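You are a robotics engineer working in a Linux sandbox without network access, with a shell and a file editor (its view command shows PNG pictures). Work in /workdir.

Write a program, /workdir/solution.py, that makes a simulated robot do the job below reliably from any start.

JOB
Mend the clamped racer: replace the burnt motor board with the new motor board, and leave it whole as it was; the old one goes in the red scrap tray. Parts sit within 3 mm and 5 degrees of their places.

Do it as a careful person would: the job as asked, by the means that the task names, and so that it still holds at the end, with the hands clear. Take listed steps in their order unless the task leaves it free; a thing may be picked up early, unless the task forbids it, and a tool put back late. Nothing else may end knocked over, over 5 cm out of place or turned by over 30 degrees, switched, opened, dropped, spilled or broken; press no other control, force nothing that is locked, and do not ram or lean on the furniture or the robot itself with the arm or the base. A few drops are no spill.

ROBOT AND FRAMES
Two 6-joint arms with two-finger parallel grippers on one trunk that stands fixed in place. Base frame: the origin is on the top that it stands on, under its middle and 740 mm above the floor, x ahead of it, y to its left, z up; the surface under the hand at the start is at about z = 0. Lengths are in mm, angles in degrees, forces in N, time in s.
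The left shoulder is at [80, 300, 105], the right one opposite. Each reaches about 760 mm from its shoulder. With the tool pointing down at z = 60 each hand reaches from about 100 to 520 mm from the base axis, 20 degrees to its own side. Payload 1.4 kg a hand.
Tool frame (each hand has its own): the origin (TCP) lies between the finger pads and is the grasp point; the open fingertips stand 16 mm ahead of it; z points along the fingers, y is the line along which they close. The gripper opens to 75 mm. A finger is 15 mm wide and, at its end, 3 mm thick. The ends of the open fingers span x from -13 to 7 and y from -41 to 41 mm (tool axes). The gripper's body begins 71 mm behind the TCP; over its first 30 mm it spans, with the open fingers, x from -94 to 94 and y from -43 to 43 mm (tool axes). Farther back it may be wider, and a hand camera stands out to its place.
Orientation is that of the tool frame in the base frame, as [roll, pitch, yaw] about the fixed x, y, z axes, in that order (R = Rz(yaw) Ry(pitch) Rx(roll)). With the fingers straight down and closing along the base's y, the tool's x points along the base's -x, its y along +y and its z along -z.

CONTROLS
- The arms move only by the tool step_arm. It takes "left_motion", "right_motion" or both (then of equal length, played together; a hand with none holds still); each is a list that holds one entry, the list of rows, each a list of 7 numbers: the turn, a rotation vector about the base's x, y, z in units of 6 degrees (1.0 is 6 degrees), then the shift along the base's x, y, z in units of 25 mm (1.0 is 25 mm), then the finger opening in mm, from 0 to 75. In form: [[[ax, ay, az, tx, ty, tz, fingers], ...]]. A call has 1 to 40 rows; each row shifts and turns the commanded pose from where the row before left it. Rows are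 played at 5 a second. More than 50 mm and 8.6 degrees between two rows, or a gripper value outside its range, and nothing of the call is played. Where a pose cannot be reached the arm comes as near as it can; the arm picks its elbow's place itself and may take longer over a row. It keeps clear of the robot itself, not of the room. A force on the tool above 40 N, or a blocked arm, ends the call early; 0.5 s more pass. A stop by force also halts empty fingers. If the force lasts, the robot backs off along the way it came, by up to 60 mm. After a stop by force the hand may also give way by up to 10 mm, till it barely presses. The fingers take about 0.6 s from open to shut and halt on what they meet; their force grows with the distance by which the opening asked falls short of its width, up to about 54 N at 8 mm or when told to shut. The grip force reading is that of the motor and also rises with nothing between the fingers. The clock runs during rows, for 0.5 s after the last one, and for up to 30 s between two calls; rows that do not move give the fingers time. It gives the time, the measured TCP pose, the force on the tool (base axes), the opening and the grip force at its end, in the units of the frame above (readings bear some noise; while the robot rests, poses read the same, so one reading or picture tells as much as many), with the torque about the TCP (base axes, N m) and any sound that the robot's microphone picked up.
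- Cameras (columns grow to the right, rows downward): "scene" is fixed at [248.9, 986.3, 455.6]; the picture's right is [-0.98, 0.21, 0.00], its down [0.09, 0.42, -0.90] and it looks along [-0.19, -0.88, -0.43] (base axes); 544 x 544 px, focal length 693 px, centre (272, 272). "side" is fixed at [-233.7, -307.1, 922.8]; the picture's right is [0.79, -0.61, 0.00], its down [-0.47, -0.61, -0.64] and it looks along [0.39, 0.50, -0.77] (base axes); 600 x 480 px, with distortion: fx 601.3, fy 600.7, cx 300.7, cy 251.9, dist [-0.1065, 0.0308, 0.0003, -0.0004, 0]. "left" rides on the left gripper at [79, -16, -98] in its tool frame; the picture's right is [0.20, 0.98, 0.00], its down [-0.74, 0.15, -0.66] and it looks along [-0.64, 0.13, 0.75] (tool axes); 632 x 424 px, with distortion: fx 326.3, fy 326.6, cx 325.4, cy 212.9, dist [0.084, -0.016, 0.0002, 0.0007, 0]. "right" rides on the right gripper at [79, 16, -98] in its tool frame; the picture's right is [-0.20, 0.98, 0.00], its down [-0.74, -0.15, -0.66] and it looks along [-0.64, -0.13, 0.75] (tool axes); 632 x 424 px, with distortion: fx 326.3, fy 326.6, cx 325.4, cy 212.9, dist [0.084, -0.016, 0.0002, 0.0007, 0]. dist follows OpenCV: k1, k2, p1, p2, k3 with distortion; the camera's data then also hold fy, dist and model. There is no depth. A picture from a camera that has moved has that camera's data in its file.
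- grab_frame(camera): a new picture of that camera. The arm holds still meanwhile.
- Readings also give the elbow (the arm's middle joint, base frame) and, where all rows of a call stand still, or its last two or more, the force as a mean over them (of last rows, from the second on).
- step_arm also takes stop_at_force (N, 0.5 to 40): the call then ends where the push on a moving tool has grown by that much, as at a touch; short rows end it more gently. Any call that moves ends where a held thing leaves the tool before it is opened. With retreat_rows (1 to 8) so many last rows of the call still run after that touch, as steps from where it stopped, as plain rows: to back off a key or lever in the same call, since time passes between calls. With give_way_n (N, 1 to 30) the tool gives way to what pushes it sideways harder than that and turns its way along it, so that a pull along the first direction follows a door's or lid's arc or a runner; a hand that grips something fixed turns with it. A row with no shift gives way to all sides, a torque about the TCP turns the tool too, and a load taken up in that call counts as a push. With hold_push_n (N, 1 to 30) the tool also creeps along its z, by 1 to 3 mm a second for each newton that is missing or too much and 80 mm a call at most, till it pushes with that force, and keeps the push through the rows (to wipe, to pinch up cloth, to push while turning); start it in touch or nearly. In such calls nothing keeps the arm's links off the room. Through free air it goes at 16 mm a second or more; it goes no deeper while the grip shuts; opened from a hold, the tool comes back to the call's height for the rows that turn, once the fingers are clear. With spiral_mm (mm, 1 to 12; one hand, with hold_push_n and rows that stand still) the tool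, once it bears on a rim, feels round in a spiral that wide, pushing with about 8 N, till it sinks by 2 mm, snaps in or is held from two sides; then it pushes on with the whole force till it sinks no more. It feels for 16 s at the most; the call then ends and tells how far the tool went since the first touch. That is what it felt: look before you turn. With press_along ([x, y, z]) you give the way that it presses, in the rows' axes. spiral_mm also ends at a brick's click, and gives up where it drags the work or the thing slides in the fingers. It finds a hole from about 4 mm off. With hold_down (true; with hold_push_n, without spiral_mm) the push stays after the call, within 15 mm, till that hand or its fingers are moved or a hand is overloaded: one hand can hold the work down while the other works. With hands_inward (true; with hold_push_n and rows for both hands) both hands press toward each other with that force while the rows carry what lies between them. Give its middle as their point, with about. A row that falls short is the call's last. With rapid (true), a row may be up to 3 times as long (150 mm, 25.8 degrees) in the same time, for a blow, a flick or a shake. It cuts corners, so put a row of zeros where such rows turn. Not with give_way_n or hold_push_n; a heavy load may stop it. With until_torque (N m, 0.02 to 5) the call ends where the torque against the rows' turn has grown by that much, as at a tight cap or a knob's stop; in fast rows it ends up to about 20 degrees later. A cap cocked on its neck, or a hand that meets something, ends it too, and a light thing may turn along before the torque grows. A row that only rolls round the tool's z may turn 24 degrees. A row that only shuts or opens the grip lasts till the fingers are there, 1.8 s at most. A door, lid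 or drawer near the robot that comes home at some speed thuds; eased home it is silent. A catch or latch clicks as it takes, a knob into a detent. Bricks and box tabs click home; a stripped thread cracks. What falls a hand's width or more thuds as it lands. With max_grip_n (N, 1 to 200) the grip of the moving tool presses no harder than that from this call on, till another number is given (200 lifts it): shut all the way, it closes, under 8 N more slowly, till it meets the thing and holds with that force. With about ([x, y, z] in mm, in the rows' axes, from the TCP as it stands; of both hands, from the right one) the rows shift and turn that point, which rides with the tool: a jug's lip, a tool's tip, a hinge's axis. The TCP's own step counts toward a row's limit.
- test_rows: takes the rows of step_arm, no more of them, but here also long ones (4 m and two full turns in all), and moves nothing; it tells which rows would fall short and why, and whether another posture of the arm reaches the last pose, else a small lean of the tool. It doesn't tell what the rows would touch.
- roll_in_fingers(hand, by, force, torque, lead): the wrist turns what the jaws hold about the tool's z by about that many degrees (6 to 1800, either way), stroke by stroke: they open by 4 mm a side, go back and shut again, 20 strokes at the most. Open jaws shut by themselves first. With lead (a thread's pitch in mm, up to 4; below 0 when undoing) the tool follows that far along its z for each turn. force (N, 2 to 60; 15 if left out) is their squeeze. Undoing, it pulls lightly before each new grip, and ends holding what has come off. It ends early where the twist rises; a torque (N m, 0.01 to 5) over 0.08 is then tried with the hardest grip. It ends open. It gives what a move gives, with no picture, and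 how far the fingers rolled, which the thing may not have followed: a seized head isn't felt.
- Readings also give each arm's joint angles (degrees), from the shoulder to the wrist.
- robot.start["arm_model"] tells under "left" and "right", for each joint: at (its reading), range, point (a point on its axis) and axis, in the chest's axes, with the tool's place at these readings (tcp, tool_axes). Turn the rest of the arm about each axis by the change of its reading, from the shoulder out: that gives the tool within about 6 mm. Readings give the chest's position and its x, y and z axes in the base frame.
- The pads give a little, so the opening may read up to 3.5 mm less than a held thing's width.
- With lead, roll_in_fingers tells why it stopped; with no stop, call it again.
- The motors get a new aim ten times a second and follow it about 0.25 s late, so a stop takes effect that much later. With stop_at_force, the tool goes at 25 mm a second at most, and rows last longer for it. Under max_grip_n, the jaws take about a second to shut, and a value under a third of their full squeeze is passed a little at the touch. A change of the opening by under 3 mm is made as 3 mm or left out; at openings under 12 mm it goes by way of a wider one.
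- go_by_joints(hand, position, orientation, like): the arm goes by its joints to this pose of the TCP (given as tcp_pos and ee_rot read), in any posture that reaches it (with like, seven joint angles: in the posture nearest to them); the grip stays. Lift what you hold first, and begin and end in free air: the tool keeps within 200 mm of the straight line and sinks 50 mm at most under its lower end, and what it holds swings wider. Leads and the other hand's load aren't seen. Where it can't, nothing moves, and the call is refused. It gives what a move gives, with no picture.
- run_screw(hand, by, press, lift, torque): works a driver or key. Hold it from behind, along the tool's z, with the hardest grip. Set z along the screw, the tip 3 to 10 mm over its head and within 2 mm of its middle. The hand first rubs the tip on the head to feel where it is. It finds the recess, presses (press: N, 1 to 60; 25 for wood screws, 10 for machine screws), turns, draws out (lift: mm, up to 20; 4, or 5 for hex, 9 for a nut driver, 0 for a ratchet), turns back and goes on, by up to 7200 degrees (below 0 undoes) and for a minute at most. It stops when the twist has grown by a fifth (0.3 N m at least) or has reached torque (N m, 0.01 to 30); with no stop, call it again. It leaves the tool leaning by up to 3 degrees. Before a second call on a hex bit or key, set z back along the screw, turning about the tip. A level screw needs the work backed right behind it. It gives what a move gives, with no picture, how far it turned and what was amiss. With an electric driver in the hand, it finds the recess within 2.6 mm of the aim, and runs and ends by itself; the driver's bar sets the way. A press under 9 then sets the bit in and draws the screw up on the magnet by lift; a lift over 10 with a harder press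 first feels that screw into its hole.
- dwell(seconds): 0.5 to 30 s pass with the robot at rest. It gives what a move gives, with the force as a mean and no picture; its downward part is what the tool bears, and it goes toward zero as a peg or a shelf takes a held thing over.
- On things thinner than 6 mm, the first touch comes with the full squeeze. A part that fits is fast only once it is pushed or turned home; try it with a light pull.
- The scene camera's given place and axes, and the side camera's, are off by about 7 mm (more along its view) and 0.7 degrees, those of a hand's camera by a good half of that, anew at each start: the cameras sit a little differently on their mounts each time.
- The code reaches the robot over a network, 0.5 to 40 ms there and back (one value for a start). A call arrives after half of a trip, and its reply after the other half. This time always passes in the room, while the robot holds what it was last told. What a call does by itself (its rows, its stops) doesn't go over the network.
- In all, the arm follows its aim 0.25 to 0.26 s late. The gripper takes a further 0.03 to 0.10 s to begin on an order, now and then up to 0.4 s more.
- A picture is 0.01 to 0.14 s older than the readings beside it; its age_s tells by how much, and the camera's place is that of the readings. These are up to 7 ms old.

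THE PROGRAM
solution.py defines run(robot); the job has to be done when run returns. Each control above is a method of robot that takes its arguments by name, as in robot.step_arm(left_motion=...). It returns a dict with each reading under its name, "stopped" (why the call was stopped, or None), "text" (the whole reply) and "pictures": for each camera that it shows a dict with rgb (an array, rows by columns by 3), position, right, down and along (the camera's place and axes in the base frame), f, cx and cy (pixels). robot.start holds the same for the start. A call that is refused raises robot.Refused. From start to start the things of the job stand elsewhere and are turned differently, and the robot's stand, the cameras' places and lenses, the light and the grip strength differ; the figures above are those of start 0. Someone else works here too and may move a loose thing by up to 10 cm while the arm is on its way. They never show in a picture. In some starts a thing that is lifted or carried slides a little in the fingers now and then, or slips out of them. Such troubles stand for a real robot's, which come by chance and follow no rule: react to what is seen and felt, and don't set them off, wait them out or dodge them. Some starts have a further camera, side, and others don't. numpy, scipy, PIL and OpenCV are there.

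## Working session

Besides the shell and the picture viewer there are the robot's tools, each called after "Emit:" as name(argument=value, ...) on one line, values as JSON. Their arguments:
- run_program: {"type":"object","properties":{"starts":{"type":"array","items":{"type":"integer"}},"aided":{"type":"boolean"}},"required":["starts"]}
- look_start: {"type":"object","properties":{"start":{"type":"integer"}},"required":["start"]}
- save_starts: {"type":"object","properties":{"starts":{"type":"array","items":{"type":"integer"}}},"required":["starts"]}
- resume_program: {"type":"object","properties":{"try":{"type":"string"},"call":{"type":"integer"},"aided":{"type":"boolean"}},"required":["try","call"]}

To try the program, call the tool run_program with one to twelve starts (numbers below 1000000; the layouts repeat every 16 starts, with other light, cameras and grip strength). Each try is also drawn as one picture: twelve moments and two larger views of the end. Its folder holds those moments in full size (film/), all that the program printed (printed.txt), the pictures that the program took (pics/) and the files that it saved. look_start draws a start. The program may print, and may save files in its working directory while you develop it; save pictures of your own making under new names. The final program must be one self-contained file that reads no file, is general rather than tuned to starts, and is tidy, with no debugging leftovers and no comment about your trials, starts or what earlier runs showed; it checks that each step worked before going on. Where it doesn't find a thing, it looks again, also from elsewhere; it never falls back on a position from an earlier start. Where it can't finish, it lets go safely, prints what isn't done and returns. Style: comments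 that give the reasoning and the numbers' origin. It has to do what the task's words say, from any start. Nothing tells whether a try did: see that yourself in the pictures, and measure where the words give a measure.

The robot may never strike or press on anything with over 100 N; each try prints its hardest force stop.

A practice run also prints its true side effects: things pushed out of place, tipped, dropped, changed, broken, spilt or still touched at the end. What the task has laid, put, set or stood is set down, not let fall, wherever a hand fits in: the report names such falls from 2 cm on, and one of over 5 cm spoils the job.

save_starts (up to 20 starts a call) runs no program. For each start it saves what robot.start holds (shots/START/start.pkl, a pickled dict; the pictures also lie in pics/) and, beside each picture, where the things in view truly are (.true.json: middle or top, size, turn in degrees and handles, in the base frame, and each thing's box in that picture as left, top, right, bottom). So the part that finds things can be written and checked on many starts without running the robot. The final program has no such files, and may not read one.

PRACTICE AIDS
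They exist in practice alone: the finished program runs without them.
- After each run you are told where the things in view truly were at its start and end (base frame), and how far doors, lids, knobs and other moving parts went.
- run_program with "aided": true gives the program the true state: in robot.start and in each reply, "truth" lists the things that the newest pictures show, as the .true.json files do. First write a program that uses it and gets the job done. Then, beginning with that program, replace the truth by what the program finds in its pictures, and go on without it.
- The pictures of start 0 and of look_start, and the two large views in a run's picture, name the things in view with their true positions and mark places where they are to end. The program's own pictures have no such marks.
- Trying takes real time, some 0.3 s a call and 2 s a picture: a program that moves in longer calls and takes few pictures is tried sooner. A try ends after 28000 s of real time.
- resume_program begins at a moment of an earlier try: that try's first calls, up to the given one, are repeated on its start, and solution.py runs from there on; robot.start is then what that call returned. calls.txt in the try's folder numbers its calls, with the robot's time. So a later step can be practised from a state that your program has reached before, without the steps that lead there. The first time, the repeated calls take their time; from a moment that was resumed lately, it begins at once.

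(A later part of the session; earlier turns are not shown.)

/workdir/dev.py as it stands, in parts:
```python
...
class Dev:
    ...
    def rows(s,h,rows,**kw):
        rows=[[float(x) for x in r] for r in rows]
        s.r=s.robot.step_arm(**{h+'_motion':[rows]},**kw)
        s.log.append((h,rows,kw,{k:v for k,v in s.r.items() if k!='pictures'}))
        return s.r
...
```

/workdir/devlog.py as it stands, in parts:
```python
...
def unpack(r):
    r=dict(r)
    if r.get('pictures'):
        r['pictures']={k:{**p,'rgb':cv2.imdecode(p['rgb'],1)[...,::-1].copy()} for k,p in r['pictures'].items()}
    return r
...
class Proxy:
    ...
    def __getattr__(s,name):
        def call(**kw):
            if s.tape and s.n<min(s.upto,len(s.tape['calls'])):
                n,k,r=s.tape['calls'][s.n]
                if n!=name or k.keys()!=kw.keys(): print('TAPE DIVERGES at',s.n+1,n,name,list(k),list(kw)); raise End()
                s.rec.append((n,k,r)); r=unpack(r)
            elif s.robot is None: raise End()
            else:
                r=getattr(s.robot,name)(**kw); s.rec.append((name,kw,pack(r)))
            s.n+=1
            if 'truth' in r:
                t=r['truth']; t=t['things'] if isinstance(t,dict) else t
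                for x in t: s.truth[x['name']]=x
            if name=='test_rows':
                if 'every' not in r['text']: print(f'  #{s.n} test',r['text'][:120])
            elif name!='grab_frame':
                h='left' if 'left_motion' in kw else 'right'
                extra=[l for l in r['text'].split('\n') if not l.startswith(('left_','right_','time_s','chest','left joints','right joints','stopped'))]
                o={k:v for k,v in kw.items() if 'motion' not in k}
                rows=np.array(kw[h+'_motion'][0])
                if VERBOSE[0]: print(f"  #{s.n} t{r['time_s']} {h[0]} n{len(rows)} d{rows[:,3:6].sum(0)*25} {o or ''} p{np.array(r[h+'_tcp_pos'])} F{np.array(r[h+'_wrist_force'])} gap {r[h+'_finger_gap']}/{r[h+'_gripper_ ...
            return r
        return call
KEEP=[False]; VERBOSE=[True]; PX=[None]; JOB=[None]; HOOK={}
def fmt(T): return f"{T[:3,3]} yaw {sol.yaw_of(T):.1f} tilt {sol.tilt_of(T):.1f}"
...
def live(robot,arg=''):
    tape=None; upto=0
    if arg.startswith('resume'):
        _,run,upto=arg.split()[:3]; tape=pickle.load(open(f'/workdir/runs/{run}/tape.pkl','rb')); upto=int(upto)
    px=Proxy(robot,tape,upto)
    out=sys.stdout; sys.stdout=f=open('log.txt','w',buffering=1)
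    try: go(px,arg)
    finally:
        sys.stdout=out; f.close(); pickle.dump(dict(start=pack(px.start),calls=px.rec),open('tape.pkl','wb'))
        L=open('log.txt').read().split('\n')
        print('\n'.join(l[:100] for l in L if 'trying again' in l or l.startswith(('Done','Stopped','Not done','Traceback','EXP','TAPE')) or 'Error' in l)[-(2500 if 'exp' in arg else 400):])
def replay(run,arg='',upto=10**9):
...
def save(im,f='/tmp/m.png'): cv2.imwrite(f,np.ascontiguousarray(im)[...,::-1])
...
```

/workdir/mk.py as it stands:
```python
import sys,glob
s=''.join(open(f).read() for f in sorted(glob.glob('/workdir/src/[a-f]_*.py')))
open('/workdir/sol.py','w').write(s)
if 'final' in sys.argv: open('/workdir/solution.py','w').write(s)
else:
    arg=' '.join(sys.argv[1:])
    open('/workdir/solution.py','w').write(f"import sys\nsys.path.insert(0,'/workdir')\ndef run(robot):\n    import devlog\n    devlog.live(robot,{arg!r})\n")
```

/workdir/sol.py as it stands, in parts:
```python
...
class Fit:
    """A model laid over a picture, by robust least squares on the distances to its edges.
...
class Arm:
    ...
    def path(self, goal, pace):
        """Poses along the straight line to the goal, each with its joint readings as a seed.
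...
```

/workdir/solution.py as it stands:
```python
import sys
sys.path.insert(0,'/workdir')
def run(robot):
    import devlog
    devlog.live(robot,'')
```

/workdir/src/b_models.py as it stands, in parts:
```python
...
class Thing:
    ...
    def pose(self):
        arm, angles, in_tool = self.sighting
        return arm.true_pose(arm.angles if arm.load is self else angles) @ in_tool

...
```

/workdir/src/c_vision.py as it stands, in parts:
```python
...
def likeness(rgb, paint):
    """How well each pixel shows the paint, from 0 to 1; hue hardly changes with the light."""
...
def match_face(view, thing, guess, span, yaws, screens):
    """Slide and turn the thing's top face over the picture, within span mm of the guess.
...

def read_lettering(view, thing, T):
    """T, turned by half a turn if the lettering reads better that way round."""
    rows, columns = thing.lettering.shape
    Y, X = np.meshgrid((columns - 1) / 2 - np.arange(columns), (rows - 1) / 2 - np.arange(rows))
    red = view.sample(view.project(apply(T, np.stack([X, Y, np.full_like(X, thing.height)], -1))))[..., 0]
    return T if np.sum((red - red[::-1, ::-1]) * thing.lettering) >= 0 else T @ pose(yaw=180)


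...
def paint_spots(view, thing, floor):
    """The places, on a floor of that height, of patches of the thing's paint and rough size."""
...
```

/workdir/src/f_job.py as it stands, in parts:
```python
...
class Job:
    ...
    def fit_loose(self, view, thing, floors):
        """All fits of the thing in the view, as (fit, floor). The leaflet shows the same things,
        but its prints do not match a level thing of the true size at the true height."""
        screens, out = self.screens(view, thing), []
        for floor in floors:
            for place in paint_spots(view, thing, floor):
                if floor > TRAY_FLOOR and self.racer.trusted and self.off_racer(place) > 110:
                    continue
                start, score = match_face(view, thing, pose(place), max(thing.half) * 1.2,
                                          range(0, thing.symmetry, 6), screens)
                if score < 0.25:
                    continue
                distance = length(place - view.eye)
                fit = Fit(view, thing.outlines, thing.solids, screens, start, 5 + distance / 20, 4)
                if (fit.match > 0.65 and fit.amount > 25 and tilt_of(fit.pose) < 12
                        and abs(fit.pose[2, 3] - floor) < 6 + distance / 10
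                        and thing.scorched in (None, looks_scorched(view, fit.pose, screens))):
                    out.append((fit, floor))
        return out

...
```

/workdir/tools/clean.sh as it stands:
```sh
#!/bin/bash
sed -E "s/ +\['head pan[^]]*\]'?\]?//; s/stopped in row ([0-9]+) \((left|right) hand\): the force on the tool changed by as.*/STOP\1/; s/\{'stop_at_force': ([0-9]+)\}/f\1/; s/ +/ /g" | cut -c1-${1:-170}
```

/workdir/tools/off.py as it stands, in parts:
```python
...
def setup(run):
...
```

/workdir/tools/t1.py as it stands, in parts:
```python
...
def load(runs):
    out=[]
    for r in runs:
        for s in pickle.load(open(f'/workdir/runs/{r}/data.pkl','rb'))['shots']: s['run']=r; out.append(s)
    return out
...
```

```bash
cd /workdir; sed -n '/=== bring canopy on the racer/,$p' runs/027_start84/log.txt | grep -v '^  #' | tools/clean.sh 140 | head -70; grep 'see.*canopy' runs/027_start84/log.txt | head -1; grep 'see.*burnt\|see.*tray' runs/027_start47/log.txt | tail -3 | tools/clean.sh; grep -B12 'stays 5' runs/027_start44/log.txt | tools/clean.sh 150
```

```text
=== bring canopy on the racer
 grasp left 0 lean -8
- pick canopy
 see#135 canopy [318.1 239.1 -3.5] yaw 0.4 tilt 1.4 (1.00/141)
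 see#137 canopy [317.8 238.1 -4.4] yaw -179.6 tilt 1.2 (0.74/134)
the canopy lies otherwise than planned for; trying again
 grasp left 180 lean -8
- pick canopy
 see#141 canopy [318.3 238.3 -3.1] yaw 0.3 tilt 1.2 (1.00/141)
the canopy lies otherwise than planned for; trying again
 grasp left 0 lean -8
- pick canopy
 see#145 canopy [318.4 238. -3.2] yaw 0.5 tilt 1.2 (1.00/141)
 see#148 canopy [358. 280.4 -6. ] yaw -3.6 tilt 1.8 (0.75/75)
the canopy lies otherwise than planned for; trying again
 grasp left 0 lean -24
- pick canopy
 see#152 canopy [355.7 280.4 -2.3] yaw 0.4 tilt 2.5 (1.00/129 0.30/27)
 see#155 canopy [355.5 278.8 -2.5] yaw -179.9 tilt 4.3 (0.73/128)
the canopy lies otherwise than planned for; trying again
 grasp left 180 lean -24
- pick canopy
 see#159 canopy [355.8 279.5 -1.7] yaw 0.6 tilt 2.5 (0.96/131 0.36/34)
the canopy lies otherwise than planned for; trying again
 grasp left 0 lean -16
- pick canopy
 see#163 canopy [356.3 279.9 -2.9] yaw 0.8 tilt 1.7 (1.00/142 0.34/30)
 see#166 canopy NO (0.64/118)
the canopy is not where it was; trying again
- find canopy
 see#168 canopy [356.3 280. -2.9] yaw 0.9 tilt 1.7 (1.00/144 0.36/34)
 grasp left 0 lean -16
- pick canopy
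 see#171 canopy [356.8 279.3 -2.8] yaw 1.1 tilt 1.5 (0.99/144 0.35/31)
 see#174 canopy NO (0.63/115)
the canopy is not where it was; trying again
- find canopy
 see#176 canopy [356.7 278.8 -2.7] yaw 1.0 tilt 1.7 (1.00/144 0.33/30)
 grasp left 0 lean -16
- pick canopy
 see#179 canopy [357. 278.3 -2.6] yaw 1.1 tilt 1.4 (1.00/145 0.32/28)
 see#182 canopy NO (0.64/117)
the canopy is not where it was; trying again
- find canopy
 see#184 canopy [357. 279.2 -2.6] yaw 1.3 tilt 1.5 (1.00/143 0.35/32)
 grasp left 0 lean -16
- pick canopy
 see#187 canopy [357.5 279.3 -2.6] yaw 1.6 tilt 1.4 (1.00/144 0.32/28)
 see#190 canopy NO (0.65/119)
the canopy is not where it was; trying again
- find canopy
 see#192 canopy [357.4 279.8 -2.6] yaw 1.7 tilt 1.5 (1.00/144 0.29/26)
 grasp left 0 lean -16
- pick canopy
 see#195 canopy [357.6 279.6 -2.5] yaw 1.6 tilt 1.3 (1.00/146 0.30/26)
 see#198 canopy NO (0.65/119)
the canopy is not where it was; trying again
- find canopy
 see#200 canopy [357.6 277.8 -2.4] yaw 1.5 tilt 1.3 (1.00/147 0.30/27)
 grasp left 0 lean -16
- pick canopy
 see#203 canopy [357.8 277.6 -2.4] yaw 1.6 tilt 1.2 (1.00/141 0.27/24)
 see#207 canopy [357.3 277.5 -3.2] yaw -178.2 tilt 3.2 (0.70/125)
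the canopy lies otherwise than planned for; trying again
 grasp left 180 lean -16
- pick canopy
 see#211 canopy [357.9 277.5 -1.9] yaw 1.7 tilt 1.1 (1.00/140 0.30/26)
the canopy lies otherwise than planned for; trying again
 grasp left 0 lean -16
- pick canopy
 see#45 canopy [313.5 238.8  -3.8] yaw -0.1 tilt 1.1 (1.00/139)
 see#90 scrap tray [274.5 150.6 -0.6] yaw 177.6 tilt 0.4 (0.92/90)
 see#97 scrap tray [273.1 148. -1.1] yaw 176.8 tilt 0.7 (0.86/138)
 see#98 burnt motor board [271.3 152.5 4.5] yaw -1.0 tilt 2.4 (0.97/113)
 held#164 [ 1.9 0.5 27.1] [-0.7 2.7 -1.4] [261.1 63.7 50.4] yaw 0.5 tilt 0.4 (0.88/133)
 racer#164 [263.6 61.6 -1.3] yaw 0.4 tilt 0.4 (0.98/446)
 #165 t245.2 l n4 d[ 2.4 -1.7 -3.7] f8 p[252.4 63.1 77.9] F[-1.6 1.6 9.8] gap 53.0/53.1 
 held#166 [ 2. 0.5 27. ] [-0.7 2.6 -1.4] [261.5 63.6 50.3] yaw 0.4 tilt 0.3 (0.88/135)
 racer#166 [263.9 61.7 -1.5] yaw 0.4 tilt 0.4 (0.98/447)
 #167 t246.9 l n4 d[ 2.4 -1.6 -3.8] f8 p[255.8 60.4 71. ] F[-0.2 0.5 0.8] gap 53.0/52.7 STOP4
 #168 t247.9 l n5 d[ -1.2 1.1 -16.7] f5 p[256.2 59.5 70.7] F[ 0.5 -0.3 -0.1] gap 53.0/52.9 STOP2
 #169 t249.1 l n5 d[ -1.6 2. -16.4] f5 p[255.7 60. 70.8] F[-0.4 0.4 0.3] gap 53.0/52.7 STOP3
 lower -> 4.5
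 #170 t266.4 l n2 d[0. 0. 0.] {'hold_push_n': 6, 'spiral_mm': 4} p[255.9 59.8 70.8] F[-0.2 0.2 6.2] gap 53.0/53.3 ['the left tool went since the first
 #171 t268.5 l n8 d[ 0.2 -0.1 35.8] f20 p[252.6 63.4 92.6] F[ 0.4 1.4 -0.2] gap 53.0/53.4 
 #172 t269.8 l n4 d[ 3.5 -3.7 14. ] f20 p[256. 60.5 103.4] F[-0.5 0.8 -1.4] gap 53.0/52.6 
the canopy stays 5 mm above its seat; trying again
```

View /workdir/runs/027_start47/film.png

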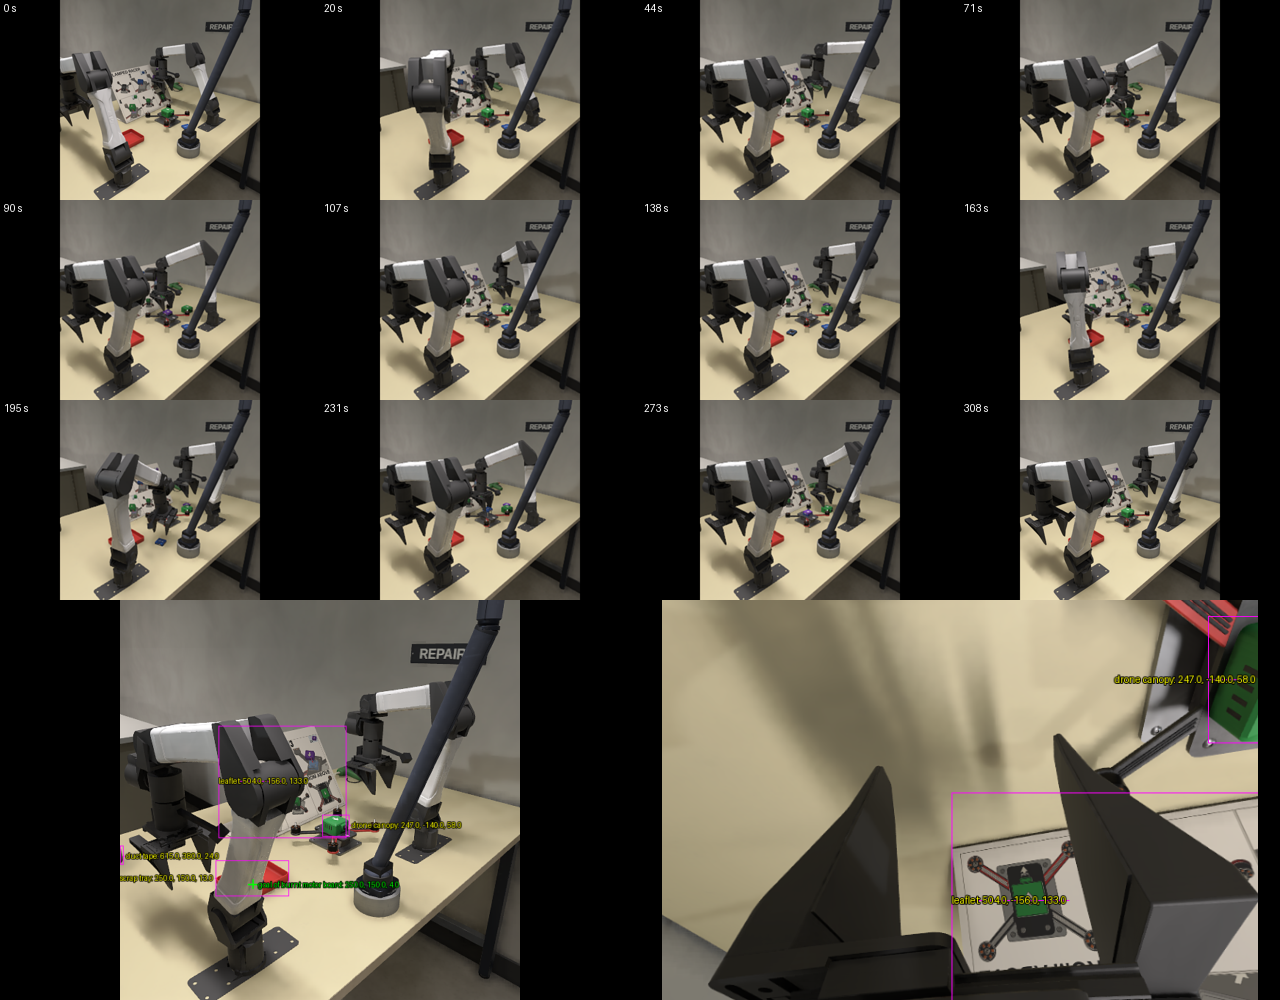

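```bash
cd /workdir; cat > /tmp/c.py <<'E'
from tools.off import *
job,view=setup('027_start84'); ims=[]
for n in (137,166):
    v=view(n); th=job.canopy
    sp=paint_spots(v,th,0); print(sp)
    for place in sp[:1]:
        for yaws in (range(0,360,6),range(-12,13,6)):
            T,sc=match_face(v,th,pose(place),32,yaws,v.fingers); print(n,devlog.fmt(T),round(sc,2))
    im=v.rgb.clip(0,255); ims.append(np.hstack([im,np.dstack([likeness(v.rgb,'green')*255]*3)]))
devlog.save(cv2.resize(np.vstack(ims).astype(np.uint8),None,fx=.7,fy=.7,interpolation=cv2.INTER_AREA))
E
PYTHONPATH=. python /tmp/c.py
```

```text
Traceback (most recent call last):
  File "/tmp/c.py", line 1, in <module>
    from tools.off import *
  File "/workdir/tools/off.py", line 3, in <module>
    sys.path.insert(0,'/workdir'); import devlog,sol
                                   ^^^^^^^^^^^^^^^^^
  File "/workdir/devlog.py", line 3, in <module>
    import numpy as np, cv2
ModuleNotFoundError: No module named 'cv2'
```

View /tmp/m.png

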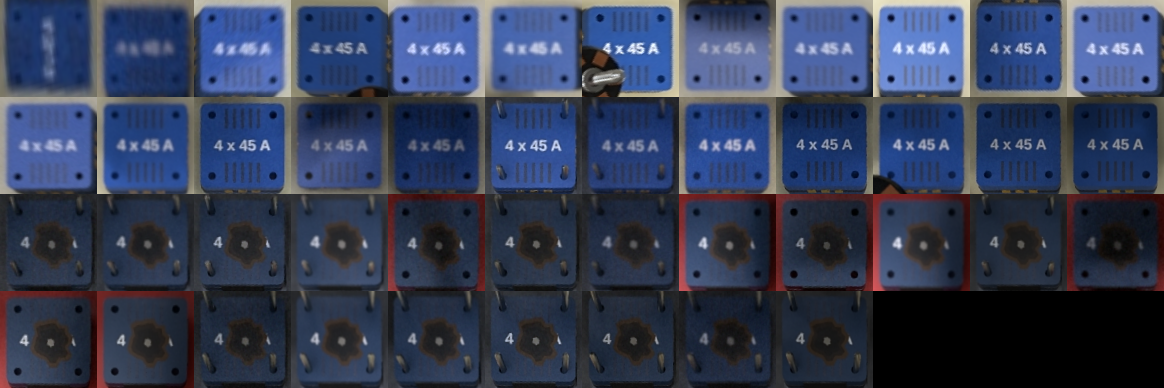

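```bash
cd /workdir; python - < /tmp/c.py
```

```text
[array([304.9, 232.6,   0. ])]
137 [317.3 233.8   0. ] yaw 0.0 tilt 0.0 0.65
137 [317.3 233.8   0. ] yaw 0.0 tilt 0.0 0.65
[array([339.6, 275.3,   0. ])]
166 [356.5 277.5   0. ] yaw 0.0 tilt 0.0 0.65
166 [356.5 277.5   0. ] yaw 0.0 tilt 0.0 0.65
```

View /tmp/m.png

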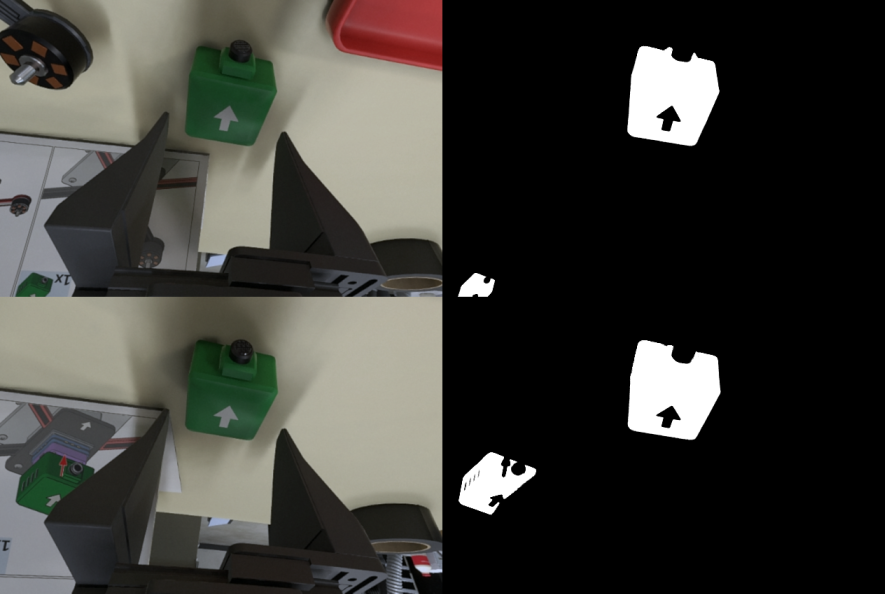

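```bash
cd /workdir; python - <<'E'
from tools.ed import *
sub(F,'''                fit = Fit(view, thing.outlines, thing.solids, screens, start, 5 + distance / 20, 4)
''','''                fit = fit_any_way_round(view, thing, screens, start, 5 + distance / 20)
''')
sub(C,'def read_lettering(','''def fit_any_way_round(view, thing, screens, guess, shift):
    """All things are nearly square, so the match of a face may be off by quarter turns."""
    fits = []
    for yaw in range(0, thing.symmetry, 90):
        fits.append(Fit(view, thing.outlines, thing.solids, screens, guess @ pose(yaw=yaw), shift, 4))
        if not 0.3 < fits[-1].match < 0.9:   # it is something else, or it is right
            break
    return max(fits, key=lambda fit: fit.match)


def read_lettering(''')
E
python mk.py; cat > /tmp/c.py <<'E'
from tools.off import *
job,view=setup('027_start84')
for n in (137,155,166,174,207):
    v=view(n); th=job.canopy
    for place in paint_spots(v,th,0)[:1]:
        T,sc=match_face(v,th,pose(place),32,range(168,193,6),v.fingers)
        f=fit_any_way_round(v,th,v.fingers,T,12); print(n,devlog.fmt(T),round(sc,2),devlog.fmt(f.pose),[round(f.match,2) for f in devlog.LAST]); devlog.LAST.clear()
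E
python - < /tmp/c.py; grep -l 'left the fingers\|left the tool' runs/*/log.txt runs/*/printed.txt runs/*/calls.txt; grep -h -B3 'left the tool' runs/0[01]*/{log,printed}.txt | tools/clean.sh 220 | head -12; for d in runs/02[4-7]*; do grep -h 'held#' $d/log.txt | awk -v d=$d '{gsub(/[][]/," "); z=$4; if ((z>21&&z<25)||z>30||z<17||($6>5||$6<-5)) print d,$0}' | head -2 | tools/clean.sh 120; done
```

```text
137 [316.2 233.8   0. ] yaw 180.0 tilt 0.0 0.63 [319.7 235.2  -2.4] yaw 2.8 tilt 1.2 [np.float64(0.74), np.float64(0.71), np.float64(1.0)]
155 [354.4 276.1   0. ] yaw 180.0 tilt 0.0 0.64 [356.9 276.5  -0.5] yaw 1.5 tilt 3.8 [np.float64(0.73), np.float64(0.7), np.float64(0.9), np.float64(0.69)]
166 [354.2 277.5   0. ] yaw 180.0 tilt 0.0 0.64 [357.1 278.2  -2. ] yaw 2.6 tilt 2.7 [np.float64(0.64), np.float64(0.68), np.float64(0.92)]
174 [354.2 276.5   0. ] yaw 180.0 tilt 0.0 0.64 [357.2 277.2  -2. ] yaw 2.5 tilt 2.6 [np.float64(0.69), np.float64(0.67), np.float64(0.89), np.float64(0.68)]
207 [352.8 276.4   0. ] yaw 180.0 tilt 0.0 0.64 [357.1 277.2  -2.2] yaw 2.5 tilt 2.7 [np.float64(0.7), np.float64(0.68), np.float64(0.91)]
runs/023_start18/log.txt
runs/025_start40/log.txt
runs/005_start9/printed.txt
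runs/025_start40/printed.txt
 {'name': 'burnt motor board', 'centre': [205.0, 60.0, 49.0], 'size': [42.0, 42.0, 10.0], 'yaw': -90.0, 'tilt': 0, 'foot_top_z': [44.0, 54.0]}
move [310. 240. 120.] t 19.4 [308.4 241.5 124.4] [ 0.1 -0.5 -0.1] F [-0.5, -0.1, -2.1] M [0.01, 0.02, 0.01] gap 53.4 54.6 
move [310. 240. 55.] t 20.5 [314.6 238.8 59.6] [-0.1 -1.1 -0.3] F [-0.2, 0.6, 0.2] M [0.03, -0.03, -0.01] gap 53.9 0.1 
down t 21.0 [314.4 237.7 57.6] [-0.4 -1. -0.3] F [2.0, -0.1, 0.8] M [0.0, 0.01, -0.01] gap 0.0 42.7 stopped in row 1 (left hand): the held thing left the tool; the commanded pose is now the measured one ['stopped in row 
--
up t 86.9 [205.2 59.4 62.9] [ 0.1 -0.6 0.7] F [-2.6, -0.5, -11.2] M [0.51, -0.05, 0.08] gap 46.1 53.4 
up t 88.0 [205.5 59.2 63.1] [ 0.3 -0.7 0.8] F [-2.7, -2.4, -13.8] M [0.51, -0.06, 0.05] gap 45.8 51.7 
up t 89.1 [205.6 59.1 63.3] [ 0.5 -0.8 0.8] F [-3.2, -1.0, -15.3] M [0.52, -0.07, 0.08] gap 45.8 51.3 
up t 90.2 [203.6 62.1 108.2] [ 0.2 -1. 0.1] F [-0.9, 1.2, -1.1] M [0.01, -0.05, 0.01] gap 0.0 42.3 stopped in row 3 (left hand): the held thing left the tool; the commanded pose is now the measured one ['stopped in row 3
runs/025_start32 held#113 -1. -0.1 16.9 0.7 -1.7 0.3 215. 159.6 93.1 yaw -1.1 tilt 2.7 (0.94/223)
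runs/025_start32 held#115 -1.1 -0.1 16.9 0.8 -1.8 0.4 210.9 163.2 72.7 yaw 0.1 tilt 0.6 (0.94/223)
runs/025_start42 held#117 -0.2 -0. 16.7 -0.3 -0.3 -0.3 269. 155.9 75.3 yaw -1.2 tilt 0.9 (0.98/167)
runs/025_start42 held#119 -0.3 -0. 16.7 -0.3 -0.3 -0.3 267.5 156.2 69.2 yaw -1.2 tilt 0.2 (0.99/169)
runs/026_start49 held#166 3.7 -0.2 27.9 0.3 9.2 0.5 200.1 57.3 91.5 yaw -1.3 tilt 1.0 (0.72/116 0.72/116 0.72/116 0.72/1
runs/026_start49 held#168 4.3 0.5 28.5 -0.7 11.4 -0.9 199.9 56.7 74.3 yaw 1.6 tilt 2.2 (0.77/124 0.77/124 0.77/124 0.77/
runs/026_start70 held#52 0.1 0.2 32.7 0. -2.5 -0.1 202.9 188.9 0.6 yaw -29.9 tilt 2.2 (0.97/140)
runs/027_start33 held#118 -0.3 0.1 16.7 -0.1 0.6 0.2 199.6 54.7 90.8 yaw -0.6 tilt 0.5 (0.99/161)
runs/027_start33 held#120 -0.3 0.1 16.7 -0.1 0.6 0.2 200. 55.3 74.4 yaw -0.3 tilt 0.4 (0.99/161)
runs/027_start50 held#135 0.6 0.1 16.8 -0.4 0.4 0.1 188.8 159.7 89.7 yaw 0.7 tilt 1.0 (0.99/168)
runs/027_start50 held#137 0.6 0.1 16.8 -0.4 0.4 0.2 190.7 156.6 73. yaw 0.5 tilt 0.2 (0.99/170)
runs/027_start78 held#110 -0.2 -0.1 20.9 0.6 -8.3 -0.1 260.7 155.7 86.7 yaw -0.8 tilt 0.6 (0.92/238)
runs/027_start78 held#112 -0.2 -0.1 20.8 0.5 -8.4 -0.1 262.2 154.3 77.2 yaw -0.4 tilt 1.2 (0.98/255)
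runs/027_start84 held#119 0.9 0. 16.4 -0.4 0.3 -0. 215.9 57.7 91. yaw -0.2 tilt 0.5 (0.99/155)
runs/027_start84 held#121 1. -0. 16.3 -0.4 0.3 -0. 214.6 54.9 76.1 yaw -0.2 tilt 0.5 (1.00/156)
```

```bash
cd /workdir; cat > drops.py <<'E'
"""dev only: lets the held part go at a chosen place, to exercise the recovery"""
import os,numpy as np
# start: (steps left, 'S' stack or 'T' tray, distance from it)
PLAN={}
def setup():
    s=int(os.getcwd().split('start')[-1]); import json
    return json.load(open('/workdir/drops.json')).get(str(s))
def inject(robot,job,plan,kw):
    arm=job and job.working
    if not arm or not arm.load or len(job.steps)!=plan[0] or len(kw)>1: return None
    key=arm.side+'_motion'; rows=np.array(kw[key][0]); c=(job.racer if plan[1]=='S' else job.tray).pose[:2,3]
    p=arm.load.pose[:2,3]; inside=np.linalg.norm(p-c)<plan[2]
    for k,row in enumerate(rows):
        for f in np.arange(0.1,1.01,0.1):
            if (np.linalg.norm(p+f*row[3:5]*25-c)<plan[2])!=inside:
                part=np.vstack([rows[:k],np.r_[row[:6]*f,row[6]]])
                robot.step_arm(**{key:[part.tolist()]})
                robot.step_arm(**{key:[[[0]*6+[75]]*3]})
                r=dict(robot.step_arm(**{key:[[[0]*6+[0]]*3]})); r['stopped']='INJECTED DROP'
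                print('INJECTED',arm.load.name,plan,'height',round(arm.load.pose[2,3]+part[:,5].sum()*25))
                return r
        p=p+row[3:5]*25
E
python - <<'E'
from tools.ed import *
import json
sub('/workdir/devlog.py',"                r=getattr(s.robot,name)(**kw); s.rec","""                r=None
                if name=='step_arm' and DROP[0]:
                    import drops; r=drops.inject(s.robot,JOB[0],DROP[0],kw)
                    if r: DROP[0]=None
                r=r or getattr(s.robot,name)(**kw); s.rec""")
sub('/workdir/devlog.py',"KEEP=[False];","DROP=[None]; KEEP=[False];")
sub('/workdir/devlog.py',"    px=Proxy(robot,tape,upto)\n","    px=Proxy(robot,tape,upto)\n    if 'drops' in arg:\n        import drops; DROP[0]=drops.setup()\n")
sub('/workdir/devlog.py',"[-(2500 if 'exp' in arg else 400):]","[-(2500 if 'exp' in arg else 250):]")
json.dump({'101':[6,'S',25],'103':[6,'S',70],'104':[5,'S',12],'105':[5,'S',35],'106':[4,'S',20],'107':[4,'S',70],'108':[4,'T',65],'109':[3,'S',8],'110':[3,'S',45],'113':[2,'S',8],'115':[1,'S',8],'116':[1,'S',110]},open('drops.json','w'))
E
python mk.py drops
```

```text
(no output)
```

Emit:
run_program(starts=[101,103,104,105,106,107,108,109,110,113,115,116])

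```text
start 101: the program ran to its end; ended at 495 s after 312 calls; force stops 0; side effects: none; picture: runs/028_start101/film.png
truly, at the start (base frame, mm): new motor board middle [126.0, -192.0, 5.0], turned -30.0 degrees; drone canopy middle [247.0, 60.0, 58.0], turned -90.0 degrees; red scrap tray top [250.0, 350.0, 4.0], turned -90.0 degrees; scrap tray middle [250.0, 350.0, 13.0], turned -90.0 degrees; leaflet middle [505.0, 179.0, 133.0], turned -86.0 degrees; glue gun middle [615.0, -460.0, 18.0], turned -86.0 degrees; duct tape middle [615.0, 580.0, 24.0], turned -94.0 degrees
truly, at the end (base frame, mm): new motor board middle [255.0, 60.0, 49.0], turned -90.0 degrees; flight controller middle [255.0, 60.0, 59.0], turned -90.0 degrees; drone canopy middle [247.0, 223.0, 18.0], turned 45.0 degrees; burnt motor board middle [246.0, 351.0, 9.0], turned -90.0 degrees; red scrap tray top [250.0, 350.0, 4.0], turned -90.0 degrees; scrap tray middle [250.0, 350.0, 13.0], turned -90.0 degrees; leaflet middle [505.0, 179.0, 133.0], turned -86.0 degrees
he canopy lies otherwise than planned for; trying again
the canopy and the racer are not both in sight; trying again
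the canopy and the racer are not both in sight; trying again
Stopped: the canopy is nowhere to be seen.
Not done: canopy on the racer

start 103: the program ran to its end; ended at 526 s after 368 calls; force stops 0; side effects: none; picture: runs/028_start103/film.png
truly, at the start (base frame, mm): new motor board middle [161.0, -100.0, 5.0], turned 120.0 degrees; drone canopy middle [247.0, 60.0, 58.0], turned -90.0 degrees; red scrap tray top [250.0, 350.0, 4.0], turned -90.0 degrees; scrap tray middle [250.0, 350.0, 13.0], turned -90.0 degrees; glue gun middle [615.0, -460.0, 18.0], turned -86.0 degrees; leaflet middle [499.0, 65.0, 133.0], turned -76.0 degrees
truly, at the end (base frame, mm): new motor board middle [255.0, 60.0, 49.0], turned -90.0 degrees; flight controller middle [255.0, 60.0, 59.0], turned -90.0 degrees; drone canopy middle [87.0, 44.0, 18.0], turned -78.0 degrees; burnt motor board middle [246.0, 351.0, 9.0], turned -90.0 degrees; red scrap tray top [250.0, 350.0, 4.0], turned -90.0 degrees; scrap tray middle [250.0, 350.0, 13.0], turned -90.0 degrees; leaflet middle [499.0, 65.0, 133.0], turned -76.0 degrees; glue gun middle [615.0, -460.0, 18.0], turned -86.0 degrees
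than planned for; trying again
the canopy is not where it was; trying again
the canopy is not where it was; trying again
the canopy is not where it was; trying again
Stopped: the canopy could not be brought on the racer.
Not done: canopy on the racer

start 104: the program ran to its end; ended at 233 s after 117 calls; force stops 0; side effects: none; picture: runs/028_start104/film.png
truly, at the start (base frame, mm): new motor board middle [242.0, -216.0, 5.0], turned 87.0 degrees; drone canopy middle [247.0, 60.0, 58.0], turned -90.0 degrees; red scrap tray top [250.0, 350.0, 4.0], turned -90.0 degrees; scrap tray middle [250.0, 350.0, 13.0], turned -90.0 degrees; leaflet middle [580.0, 153.0, 133.0], turned -98.0 degrees; glue gun middle [615.0, -460.0, 18.0], turned -86.0 degrees; duct tape middle [615.0, 580.0, 24.0], turned -94.0 degrees
truly, at the end (base frame, mm): new motor board middle [242.0, -216.0, 5.0], turned 87.0 degrees; flight controller middle [249.0, 57.0, 68.0], turned -90.0 degrees; drone canopy middle [243.0, 223.0, 18.0], turned -135.0 degrees; red scrap tray top [250.0, 350.0, 4.0], turned -90.0 degrees; scrap tray middle [250.0, 350.0, 13.0], turned -90.0 degrees; leaflet middle [580.0, 153.0, 133.0], turned -98.0 degrees; glue gun middle [615.0, -460.0, 18.0], turned -86.0 degrees
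the flight controller left the fingers; trying again
Stopped: the flight controller is nowhere to be seen.
Not done: flight controller on the table; burnt motor board in the tray; new motor board on the race

start 105: the program ran to its end; ended at 331 s after 201 calls; force stops 0; side effects: none; picture: runs/028_start105/film.png
truly, at the start (base frame, mm): new motor board middle [174.0, -63.0, 5.0], turned 50.0 degrees; drone canopy middle [197.0, 60.0, 58.0], turned -90.0 degrees; red scrap tray top [200.0, 350.0, 4.0], turned -90.0 degrees; scrap tray middle [200.0, 350.0, 13.0], turned -90.0 degrees; glue gun middle [565.0, -460.0, 18.0], turned -86.0 degrees; leaflet middle [492.0, 44.0, 133.0], turned -97.0 degrees; duct tape middle [565.0, 580.0, 24.0], turned -94.0 degrees
truly, at the end (base frame, mm): new motor board middle [205.0, 60.0, 49.0], turned -90.0 degrees; drone canopy middle [197.0, 60.0, 58.0], turned -90.0 degrees; burnt motor board middle [196.0, 362.0, 9.0], turned -105.0 degrees; red scrap tray top [200.0, 350.0, 4.0], turned -90.0 degrees; scrap tray middle [200.0, 350.0, 13.0], turned -90.0 degrees; leaflet middle [492.0, 44.0, 133.0], turned -97.0 degrees; glue gun middle [565.0, -460.0, 18.0], turned -86.0 degrees; duct tape middle [565.0, 580.0, 24.0], turned -94.0 degrees
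the flight controller left the fingers; trying again
Done: the new motor board is in the racer, the burnt one in the tray.

start 106: the program ran to its end; ended at 243 s after 131 calls; force stops 0; side effects: none; picture: runs/028_start106/film.png
truly, at the start (base frame, mm): new motor board middle [140.0, -126.0, 5.0], turned -166.0 degrees; drone canopy middle [247.0, 160.0, 58.0], turned -90.0 degrees; red scrap tray top [250.0, 450.0, 4.0], turned -90.0 degrees; leaflet middle [519.0, 266.0, 133.0], turned -107.0 degrees; scrap tray middle [250.0, 450.0, 13.0], turned -90.0 degrees; glue gun middle [615.0, -360.0, 18.0], turned -86.0 degrees
truly, at the end (base frame, mm): new motor board middle [140.0, -126.0, 5.0], turned -166.0 degrees; flight controller middle [241.0, 300.0, 5.0], turned -45.0 degrees; drone canopy middle [92.0, 132.0, 18.0], turned -120.0 degrees; burnt motor board middle [242.0, 241.0, 21.0], turned 115.0 degrees; red scrap tray top [250.0, 450.0, 4.0], turned -90.0 degrees; scrap tray middle [250.0, 450.0, 13.0], turned -90.0 degrees; leaflet middle [519.0, 266.0, 133.0], turned -107.0 degrees; glue gun middle [615.0, -360.0, 18.0], turned -86.0 degrees
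the burnt motor board left the fingers; trying again
Stopped: the burnt motor board is nowhere to be seen.
Not done: burnt motor board in the tray; new motor board on the racer; flight controller on the race

start 107: the program ran to its end; ended at 360 s after 260 calls; force stops 18, the hardest at 47 N; side effects: mend burnt was dropped, not set down; picture: runs/028_start107/film.png
truly, at the start (base frame, mm): new motor board middle [237.0, -88.0, 5.0], turned -28.0 degrees; drone canopy middle [197.0, 60.0, 58.0], turned -90.0 degrees; red scrap tray top [200.0, 350.0, 4.0], turned -90.0 degrees; scrap tray middle [200.0, 350.0, 13.0], turned -90.0 degrees; leaflet middle [524.0, -74.0, 133.0], turned -83.0 degrees; glue gun middle [565.0, -460.0, 18.0], turned -86.0 degrees; duct tape middle [565.0, 580.0, 24.0], turned -94.0 degrees
truly, at the end (base frame, mm): new motor board middle [237.0, -88.0, 5.0], turned -28.0 degrees; drone canopy middle [300.0, 236.0, 18.0], turned -90.0 degrees; burnt motor board middle [197.0, 126.0, 8.0], turned -90.0 degrees; red scrap tray top [200.0, 350.0, 4.0], turned -90.0 degrees; scrap tray middle [200.0, 350.0, 13.0], turned -90.0 degrees; leaflet middle [524.0, -74.0, 133.0], turned -83.0 degrees; glue gun middle [565.0, -460.0, 18.0], turned -86.0 degrees; duct tape middle [565.0, 580.0, 24.0], turned -94.0 degrees
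s stopped: stopped in row 4 (left hand): the force on the tool passed its limit at 4
Stopped: the burnt motor board could not be brought in the tray.
Not done: burnt motor board in the tray; new motor board on the racer; flight controller on the race

start 108: the program ran to its end; ended at 259 s after 142 calls; force stops 0; side effects: mend burnt was dropped, not set down; picture: runs/028_start108/film.png
truly, at the start (base frame, mm): new motor board middle [234.0, -234.0, 5.0], turned 115.0 degrees; drone canopy middle [247.0, 60.0, 58.0], turned -90.0 degrees; red scrap tray top [250.0, 350.0, 4.0], turned -90.0 degrees; scrap tray middle [250.0, 350.0, 13.0], turned -90.0 degrees; leaflet middle [458.0, 20.0, 133.0], turned -102.0 degrees; glue gun middle [615.0, -460.0, 18.0], turned -86.0 degrees; duct tape middle [615.0, 580.0, 24.0], turned -94.0 degrees
truly, at the end (base frame, mm): new motor board middle [234.0, -234.0, 5.0], turned 115.0 degrees; flight controller middle [102.0, 91.0, 5.0], turned -135.0 degrees; drone canopy middle [240.0, 221.0, 18.0], turned -120.0 degrees; burnt motor board middle [246.0, 328.0, 9.0], turned 84.0 degrees; red scrap tray top [250.0, 350.0, 4.0], turned -90.0 degrees; scrap tray middle [250.0, 350.0, 13.0], turned -90.0 degrees; leaflet middle [458.0, 20.0, 133.0], turned -102.0 degrees; glue gun middle [615.0, -460.0, 18.0], turned -86.0 degrees
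the burnt motor board left the fingers; trying again
Stopped: the burnt motor board is nowhere to be seen.
Not done: burnt motor board in the tray; new motor board on the racer; flight controller on the race

start 109: the program ran to its end; ended at 321 s after 178 calls; force stops 0; side effects: none; picture: runs/028_start109/film.png
truly, at the start (base frame, mm): new motor board middle [348.0, -209.0, 5.0], turned -127.0 degrees; drone canopy middle [247.0, 60.0, 58.0], turned -90.0 degrees; red scrap tray top [250.0, 350.0, 4.0], turned -90.0 degrees; scrap tray middle [250.0, 350.0, 13.0], turned -90.0 degrees; leaflet middle [542.0, 80.0, 133.0], turned -78.0 degrees; glue gun middle [615.0, -460.0, 18.0], turned -86.0 degrees; duct tape middle [615.0, 580.0, 24.0], turned -94.0 degrees
truly, at the end (base frame, mm): new motor board middle [266.0, 65.0, 63.0], turned 83.0 degrees; flight controller middle [217.0, 204.0, 5.0], turned -60.0 degrees; drone canopy middle [99.0, 84.0, 18.0], turned -120.0 degrees; burnt motor board middle [243.0, 350.0, 9.0], turned -90.0 degrees; red scrap tray top [250.0, 350.0, 4.0], turned -90.0 degrees; scrap tray middle [250.0, 350.0, 13.0], turned -90.0 degrees; leaflet middle [542.0, 80.0, 133.0], turned -78.0 degrees; glue gun middle [615.0, -460.0, 18.0], turned -86.0 degrees
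the new motor board left the fingers; trying again
Stopped: the new motor board is nowhere to be seen.
Not done: new motor board on the racer; flight controller on the racer; canopy on the racer

start 110: the program ran to its end; ended at 340 s after 238 calls; force stops 15, the hardest at 46 N; side effects: none; picture: runs/028_start110/film.png
truly, at the start (base frame, mm): new motor board middle [92.0, -108.0, 5.0], turned -104.0 degrees; drone canopy middle [247.0, 160.0, 58.0], turned -90.0 degrees; red scrap tray top [250.0, 450.0, 4.0], turned -90.0 degrees; leaflet middle [535.0, 274.0, 133.0], turned -93.0 degrees; scrap tray middle [250.0, 450.0, 13.0], turned -90.0 degrees; glue gun middle [615.0, -360.0, 18.0], turned -86.0 degrees
truly, at the end (base frame, mm): new motor board middle [288.0, 249.0, 5.0], turned 127.0 degrees; flight controller middle [232.0, 299.0, 5.0], turned -45.0 degrees; drone canopy middle [86.0, 132.0, 18.0], turned -120.0 degrees; burnt motor board middle [246.0, 449.0, 9.0], turned -90.0 degrees; red scrap tray top [250.0, 450.0, 4.0], turned -90.0 degrees; scrap tray middle [250.0, 450.0, 13.0], turned -90.0 degrees; leaflet middle [535.0, 274.0, 133.0], turned -93.0 degrees; glue gun middle [615.0, -360.0, 18.0], turned -86.0 degrees
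ft hand was stopped: stopped in row 2 (left hand): the force on the tool passed its limit at 4
Stopped: the new motor board could not be brought on the racer.
Not done: new motor board on the racer; flight controller on the racer; canopy on the racer

start 113: the program ran to its end; ended at 325 s after 178 calls; force stops 0; side effects: none; picture: runs/028_start113/film.png
truly, at the start (base frame, mm): new motor board middle [197.0, -140.0, 5.0], turned 102.0 degrees; drone canopy middle [197.0, 60.0, 58.0], turned -90.0 degrees; red scrap tray top [200.0, 350.0, 4.0], turned -90.0 degrees; scrap tray middle [200.0, 350.0, 13.0], turned -90.0 degrees; glue gun middle [565.0, -460.0, 18.0], turned -86.0 degrees; leaflet middle [495.0, 112.0, 133.0], turned -81.0 degrees; duct tape middle [565.0, 580.0, 24.0], turned -94.0 degrees
truly, at the end (base frame, mm): new motor board middle [205.0, 60.0, 49.0], turned -90.0 degrees; flight controller middle [211.0, 51.0, 68.0], turned 93.0 degrees; drone canopy middle [190.0, 199.0, 18.0], turned -60.0 degrees; burnt motor board middle [186.0, 361.0, 9.0], turned -120.0 degrees; red scrap tray top [200.0, 350.0, 4.0], turned -90.0 degrees; scrap tray middle [200.0, 350.0, 13.0], turned -90.0 degrees; leaflet middle [495.0, 112.0, 133.0], turned -81.0 degrees; glue gun middle [565.0, -460.0, 18.0], turned -86.0 degrees; duct tape middle [565.0, 580.0, 24.0], turned -94.0 degrees
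the flight controller left the fingers; trying again
Stopped: the flight controller is nowhere to be seen.
Not done: flight controller on the racer; canopy on the racer

start 115: the program ran to its end; ended at 401 s after 231 calls; force stops 0; side effects: none; picture: runs/028_start115/film.png
truly, at the start (base frame, mm): new motor board middle [244.0, -164.0, 5.0], turned 82.0 degrees; drone canopy middle [197.0, 60.0, 58.0], turned -90.0 degrees; red scrap tray top [200.0, 350.0, 4.0], turned -90.0 degrees; leaflet middle [499.0, 157.0, 133.0], turned -109.0 degrees; scrap tray middle [200.0, 350.0, 13.0], turned -90.0 degrees; glue gun middle [565.0, -460.0, 18.0], turned -86.0 degrees; duct tape middle [565.0, 580.0, 24.0], turned -94.0 degrees
truly, at the end (base frame, mm): new motor board middle [204.0, 60.0, 49.0], turned -90.0 degrees; flight controller middle [205.0, 60.0, 59.0], turned -90.0 degrees; drone canopy middle [321.0, 102.0, 27.0], turned -9.0 degrees; burnt motor board middle [199.0, 362.0, 9.0], turned -105.0 degrees; red scrap tray top [200.0, 350.0, 4.0], turned -90.0 degrees; scrap tray middle [200.0, 350.0, 13.0], turned -90.0 degrees; leaflet middle [499.0, 157.0, 133.0], turned -109.0 degrees; glue gun middle [565.0, -460.0, 18.0], turned -86.0 degrees; duct tape middle [565.0, 580.0, 24.0], turned -94.0 degrees
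the canopy left the fingers; trying again
Stopped: the canopy is nowhere to be seen.
Not done: canopy on the racer

start 116: the program ran to its end; ended at 379 s after 250 calls; force stops 0; side effects: none; picture: runs/028_start116/film.png
truly, at the start (base frame, mm): new motor board middle [168.0, -59.0, 5.0], turned -96.0 degrees; drone canopy middle [197.0, 60.0, 58.0], turned -90.0 degrees; red scrap tray top [200.0, 350.0, 4.0], turned -90.0 degrees; leaflet middle [496.0, 31.0, 133.0], turned -86.0 degrees; scrap tray middle [200.0, 350.0, 13.0], turned -90.0 degrees; glue gun middle [565.0, -460.0, 18.0], turned -86.0 degrees; duct tape middle [565.0, 580.0, 24.0], turned -94.0 degrees
truly, at the end (base frame, mm): new motor board middle [205.0, 60.0, 49.0], turned -90.0 degrees; flight controller middle [205.0, 60.0, 59.0], turned -90.0 degrees; drone canopy middle [199.0, 219.0, 18.0], turned -114.0 degrees; burnt motor board middle [197.0, 363.0, 9.0], turned -106.0 degrees; red scrap tray top [200.0, 350.0, 4.0], turned -90.0 degrees; scrap tray middle [200.0, 350.0, 13.0], turned -90.0 degrees; glue gun middle [565.0, -460.0, 18.0], turned -86.0 degrees; leaflet middle [496.0, 31.0, 133.0], turned -86.0 degrees; duct tape middle [565.0, 580.0, 24.0], turned -94.0 degrees
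anopy lies otherwise than planned for; trying again
the canopy lies otherwise than planned for; trying again
the canopy lies otherwise than planned for; trying again
Stopped: the canopy could not be brought on the racer.
Not done: canopy on the racer
```

```bash
cd /workdir; grep -h INJECTED runs/028*/log.txt | grep -v '#' | tr '\n' ';'; echo; for r in 116 101 103; do echo == $r; sed -n '/^INJECTED/,$p' runs/028_start$r/log.txt | grep 'see.*canopy\|held\|again\|grasp' | tools/clean.sh 120 | head -9; done; cat > /tmp/p.py <<'E'
import sys,pickle,glob,re,cv2,numpy as np
sys.path.insert(0,'/workdir'); import devlog
ims=[]
for d in sorted(glob.glob(f'/workdir/runs/{sys.argv[1]}*')):
    t=pickle.load(open(d+'/tape.pkl','rb')); C=t['calls']
    k=[n for n,(c,kw,r) in enumerate(C) if r.get('stopped')=='INJECTED DROP']
    if not k: continue
    g=[n for n in range(k[0],len(C)) if C[n][0]=='grab_frame'][int(sys.argv[2])]
    im=list(devlog.unpack(C[g][2])['pictures'].values())[0]['rgb'][:330,110:550]
    im=cv2.resize(im,None,fx=.75,fy=.75,interpolation=cv2.INTER_AREA); cv2.putText(im,d.split('start')[1]+f' #{g+1}',(3,15),0,.55,(255,0,255),2); ims.append(im)
while len(ims)%4: ims.append(ims[0]*0)
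devlog.save(np.vstack([np.hstack(ims[k:k+4]) for k in range(0,len(ims),4)]))
E
python /tmp/p.py 028 0
```

```text
INJECTED canopy [6, 'S', 25] height 78;INJECTED canopy [6, 'S', 70] height 75;INJECTED flight controller [5, 'S', 12] height 78;INJECTED flight controller [5, 'S', 35] height 79;INJECTED burnt motor board [4, 'S', 20] height 83;INJECTED burnt motor board [4, 'S', 70] height 86;INJECTED burnt motor board [4, 'T', 65] height 103;INJECTED new motor board [3, 'S', 8] height 83;INJECTED new motor board [3, 'S', 45] height 80;INJECTED flight controller [2, 'S', 8] height 84;INJECTED canopy [1, 'S', 8] height 83;INJECTED canopy [1, 'S', 110] height 82;
== 116
the canopy left the fingers; trying again
 see#145 canopy NO ()
 see#149 canopy [202.8 222.5 4.2] yaw -112.8 tilt 1.4 (0.96/55)
 grasp left 0 lean 0
 see#152 canopy [203.5 221.4 5.6] yaw -23.1 tilt 0.4 (0.77/127 0.74/110 0.78/128 0.77/126)
the canopy lies otherwise than planned for; trying again
 grasp left 0 lean 8
 see#156 canopy [200.4 225.3 4.5] yaw 157.1 tilt 0.8 (0.70/98 0.35/55 0.72/112 0.72/111)
the canopy lies otherwise than planned for; trying again
== 101
the canopy left the fingers; trying again
 see#43 canopy NO (0.54/81 0.61/90 0.61/84 0.58/76 0.20/35)
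 see#47 canopy NO (0.57/76 0.58/76 0.64/75 0.57/76 0.20/20)
 see#51 canopy NO (0.57/45 0.63/52 0.54/41 0.62/43 0.08/10)
 see#55 canopy NO (0.63/86 0.63/80 0.63/86 0.64/87 0.36/52 0.34/50 0.34/50 0.36/52)
 see#58 canopy NO ()
 see#60 canopy NO (0.26/20)
 see#62 canopy NO (0.17/20 0.26/9)
 see#64 canopy NO (0.10/7)
== 103
the canopy left the fingers; trying again
 see#42 canopy NO ()
 see#46 canopy NO (0.57/71 0.56/73 0.57/73 0.63/75)
 see#51 canopy NO ()
 see#55 canopy NO ()
 see#58 canopy NO ()
 see#60 canopy NO ()
 see#62 canopy NO (0.65/25 0.61/25 0.65/25 0.62/25 0.22/13)
 see#64 canopy NO (0.17/17)
```

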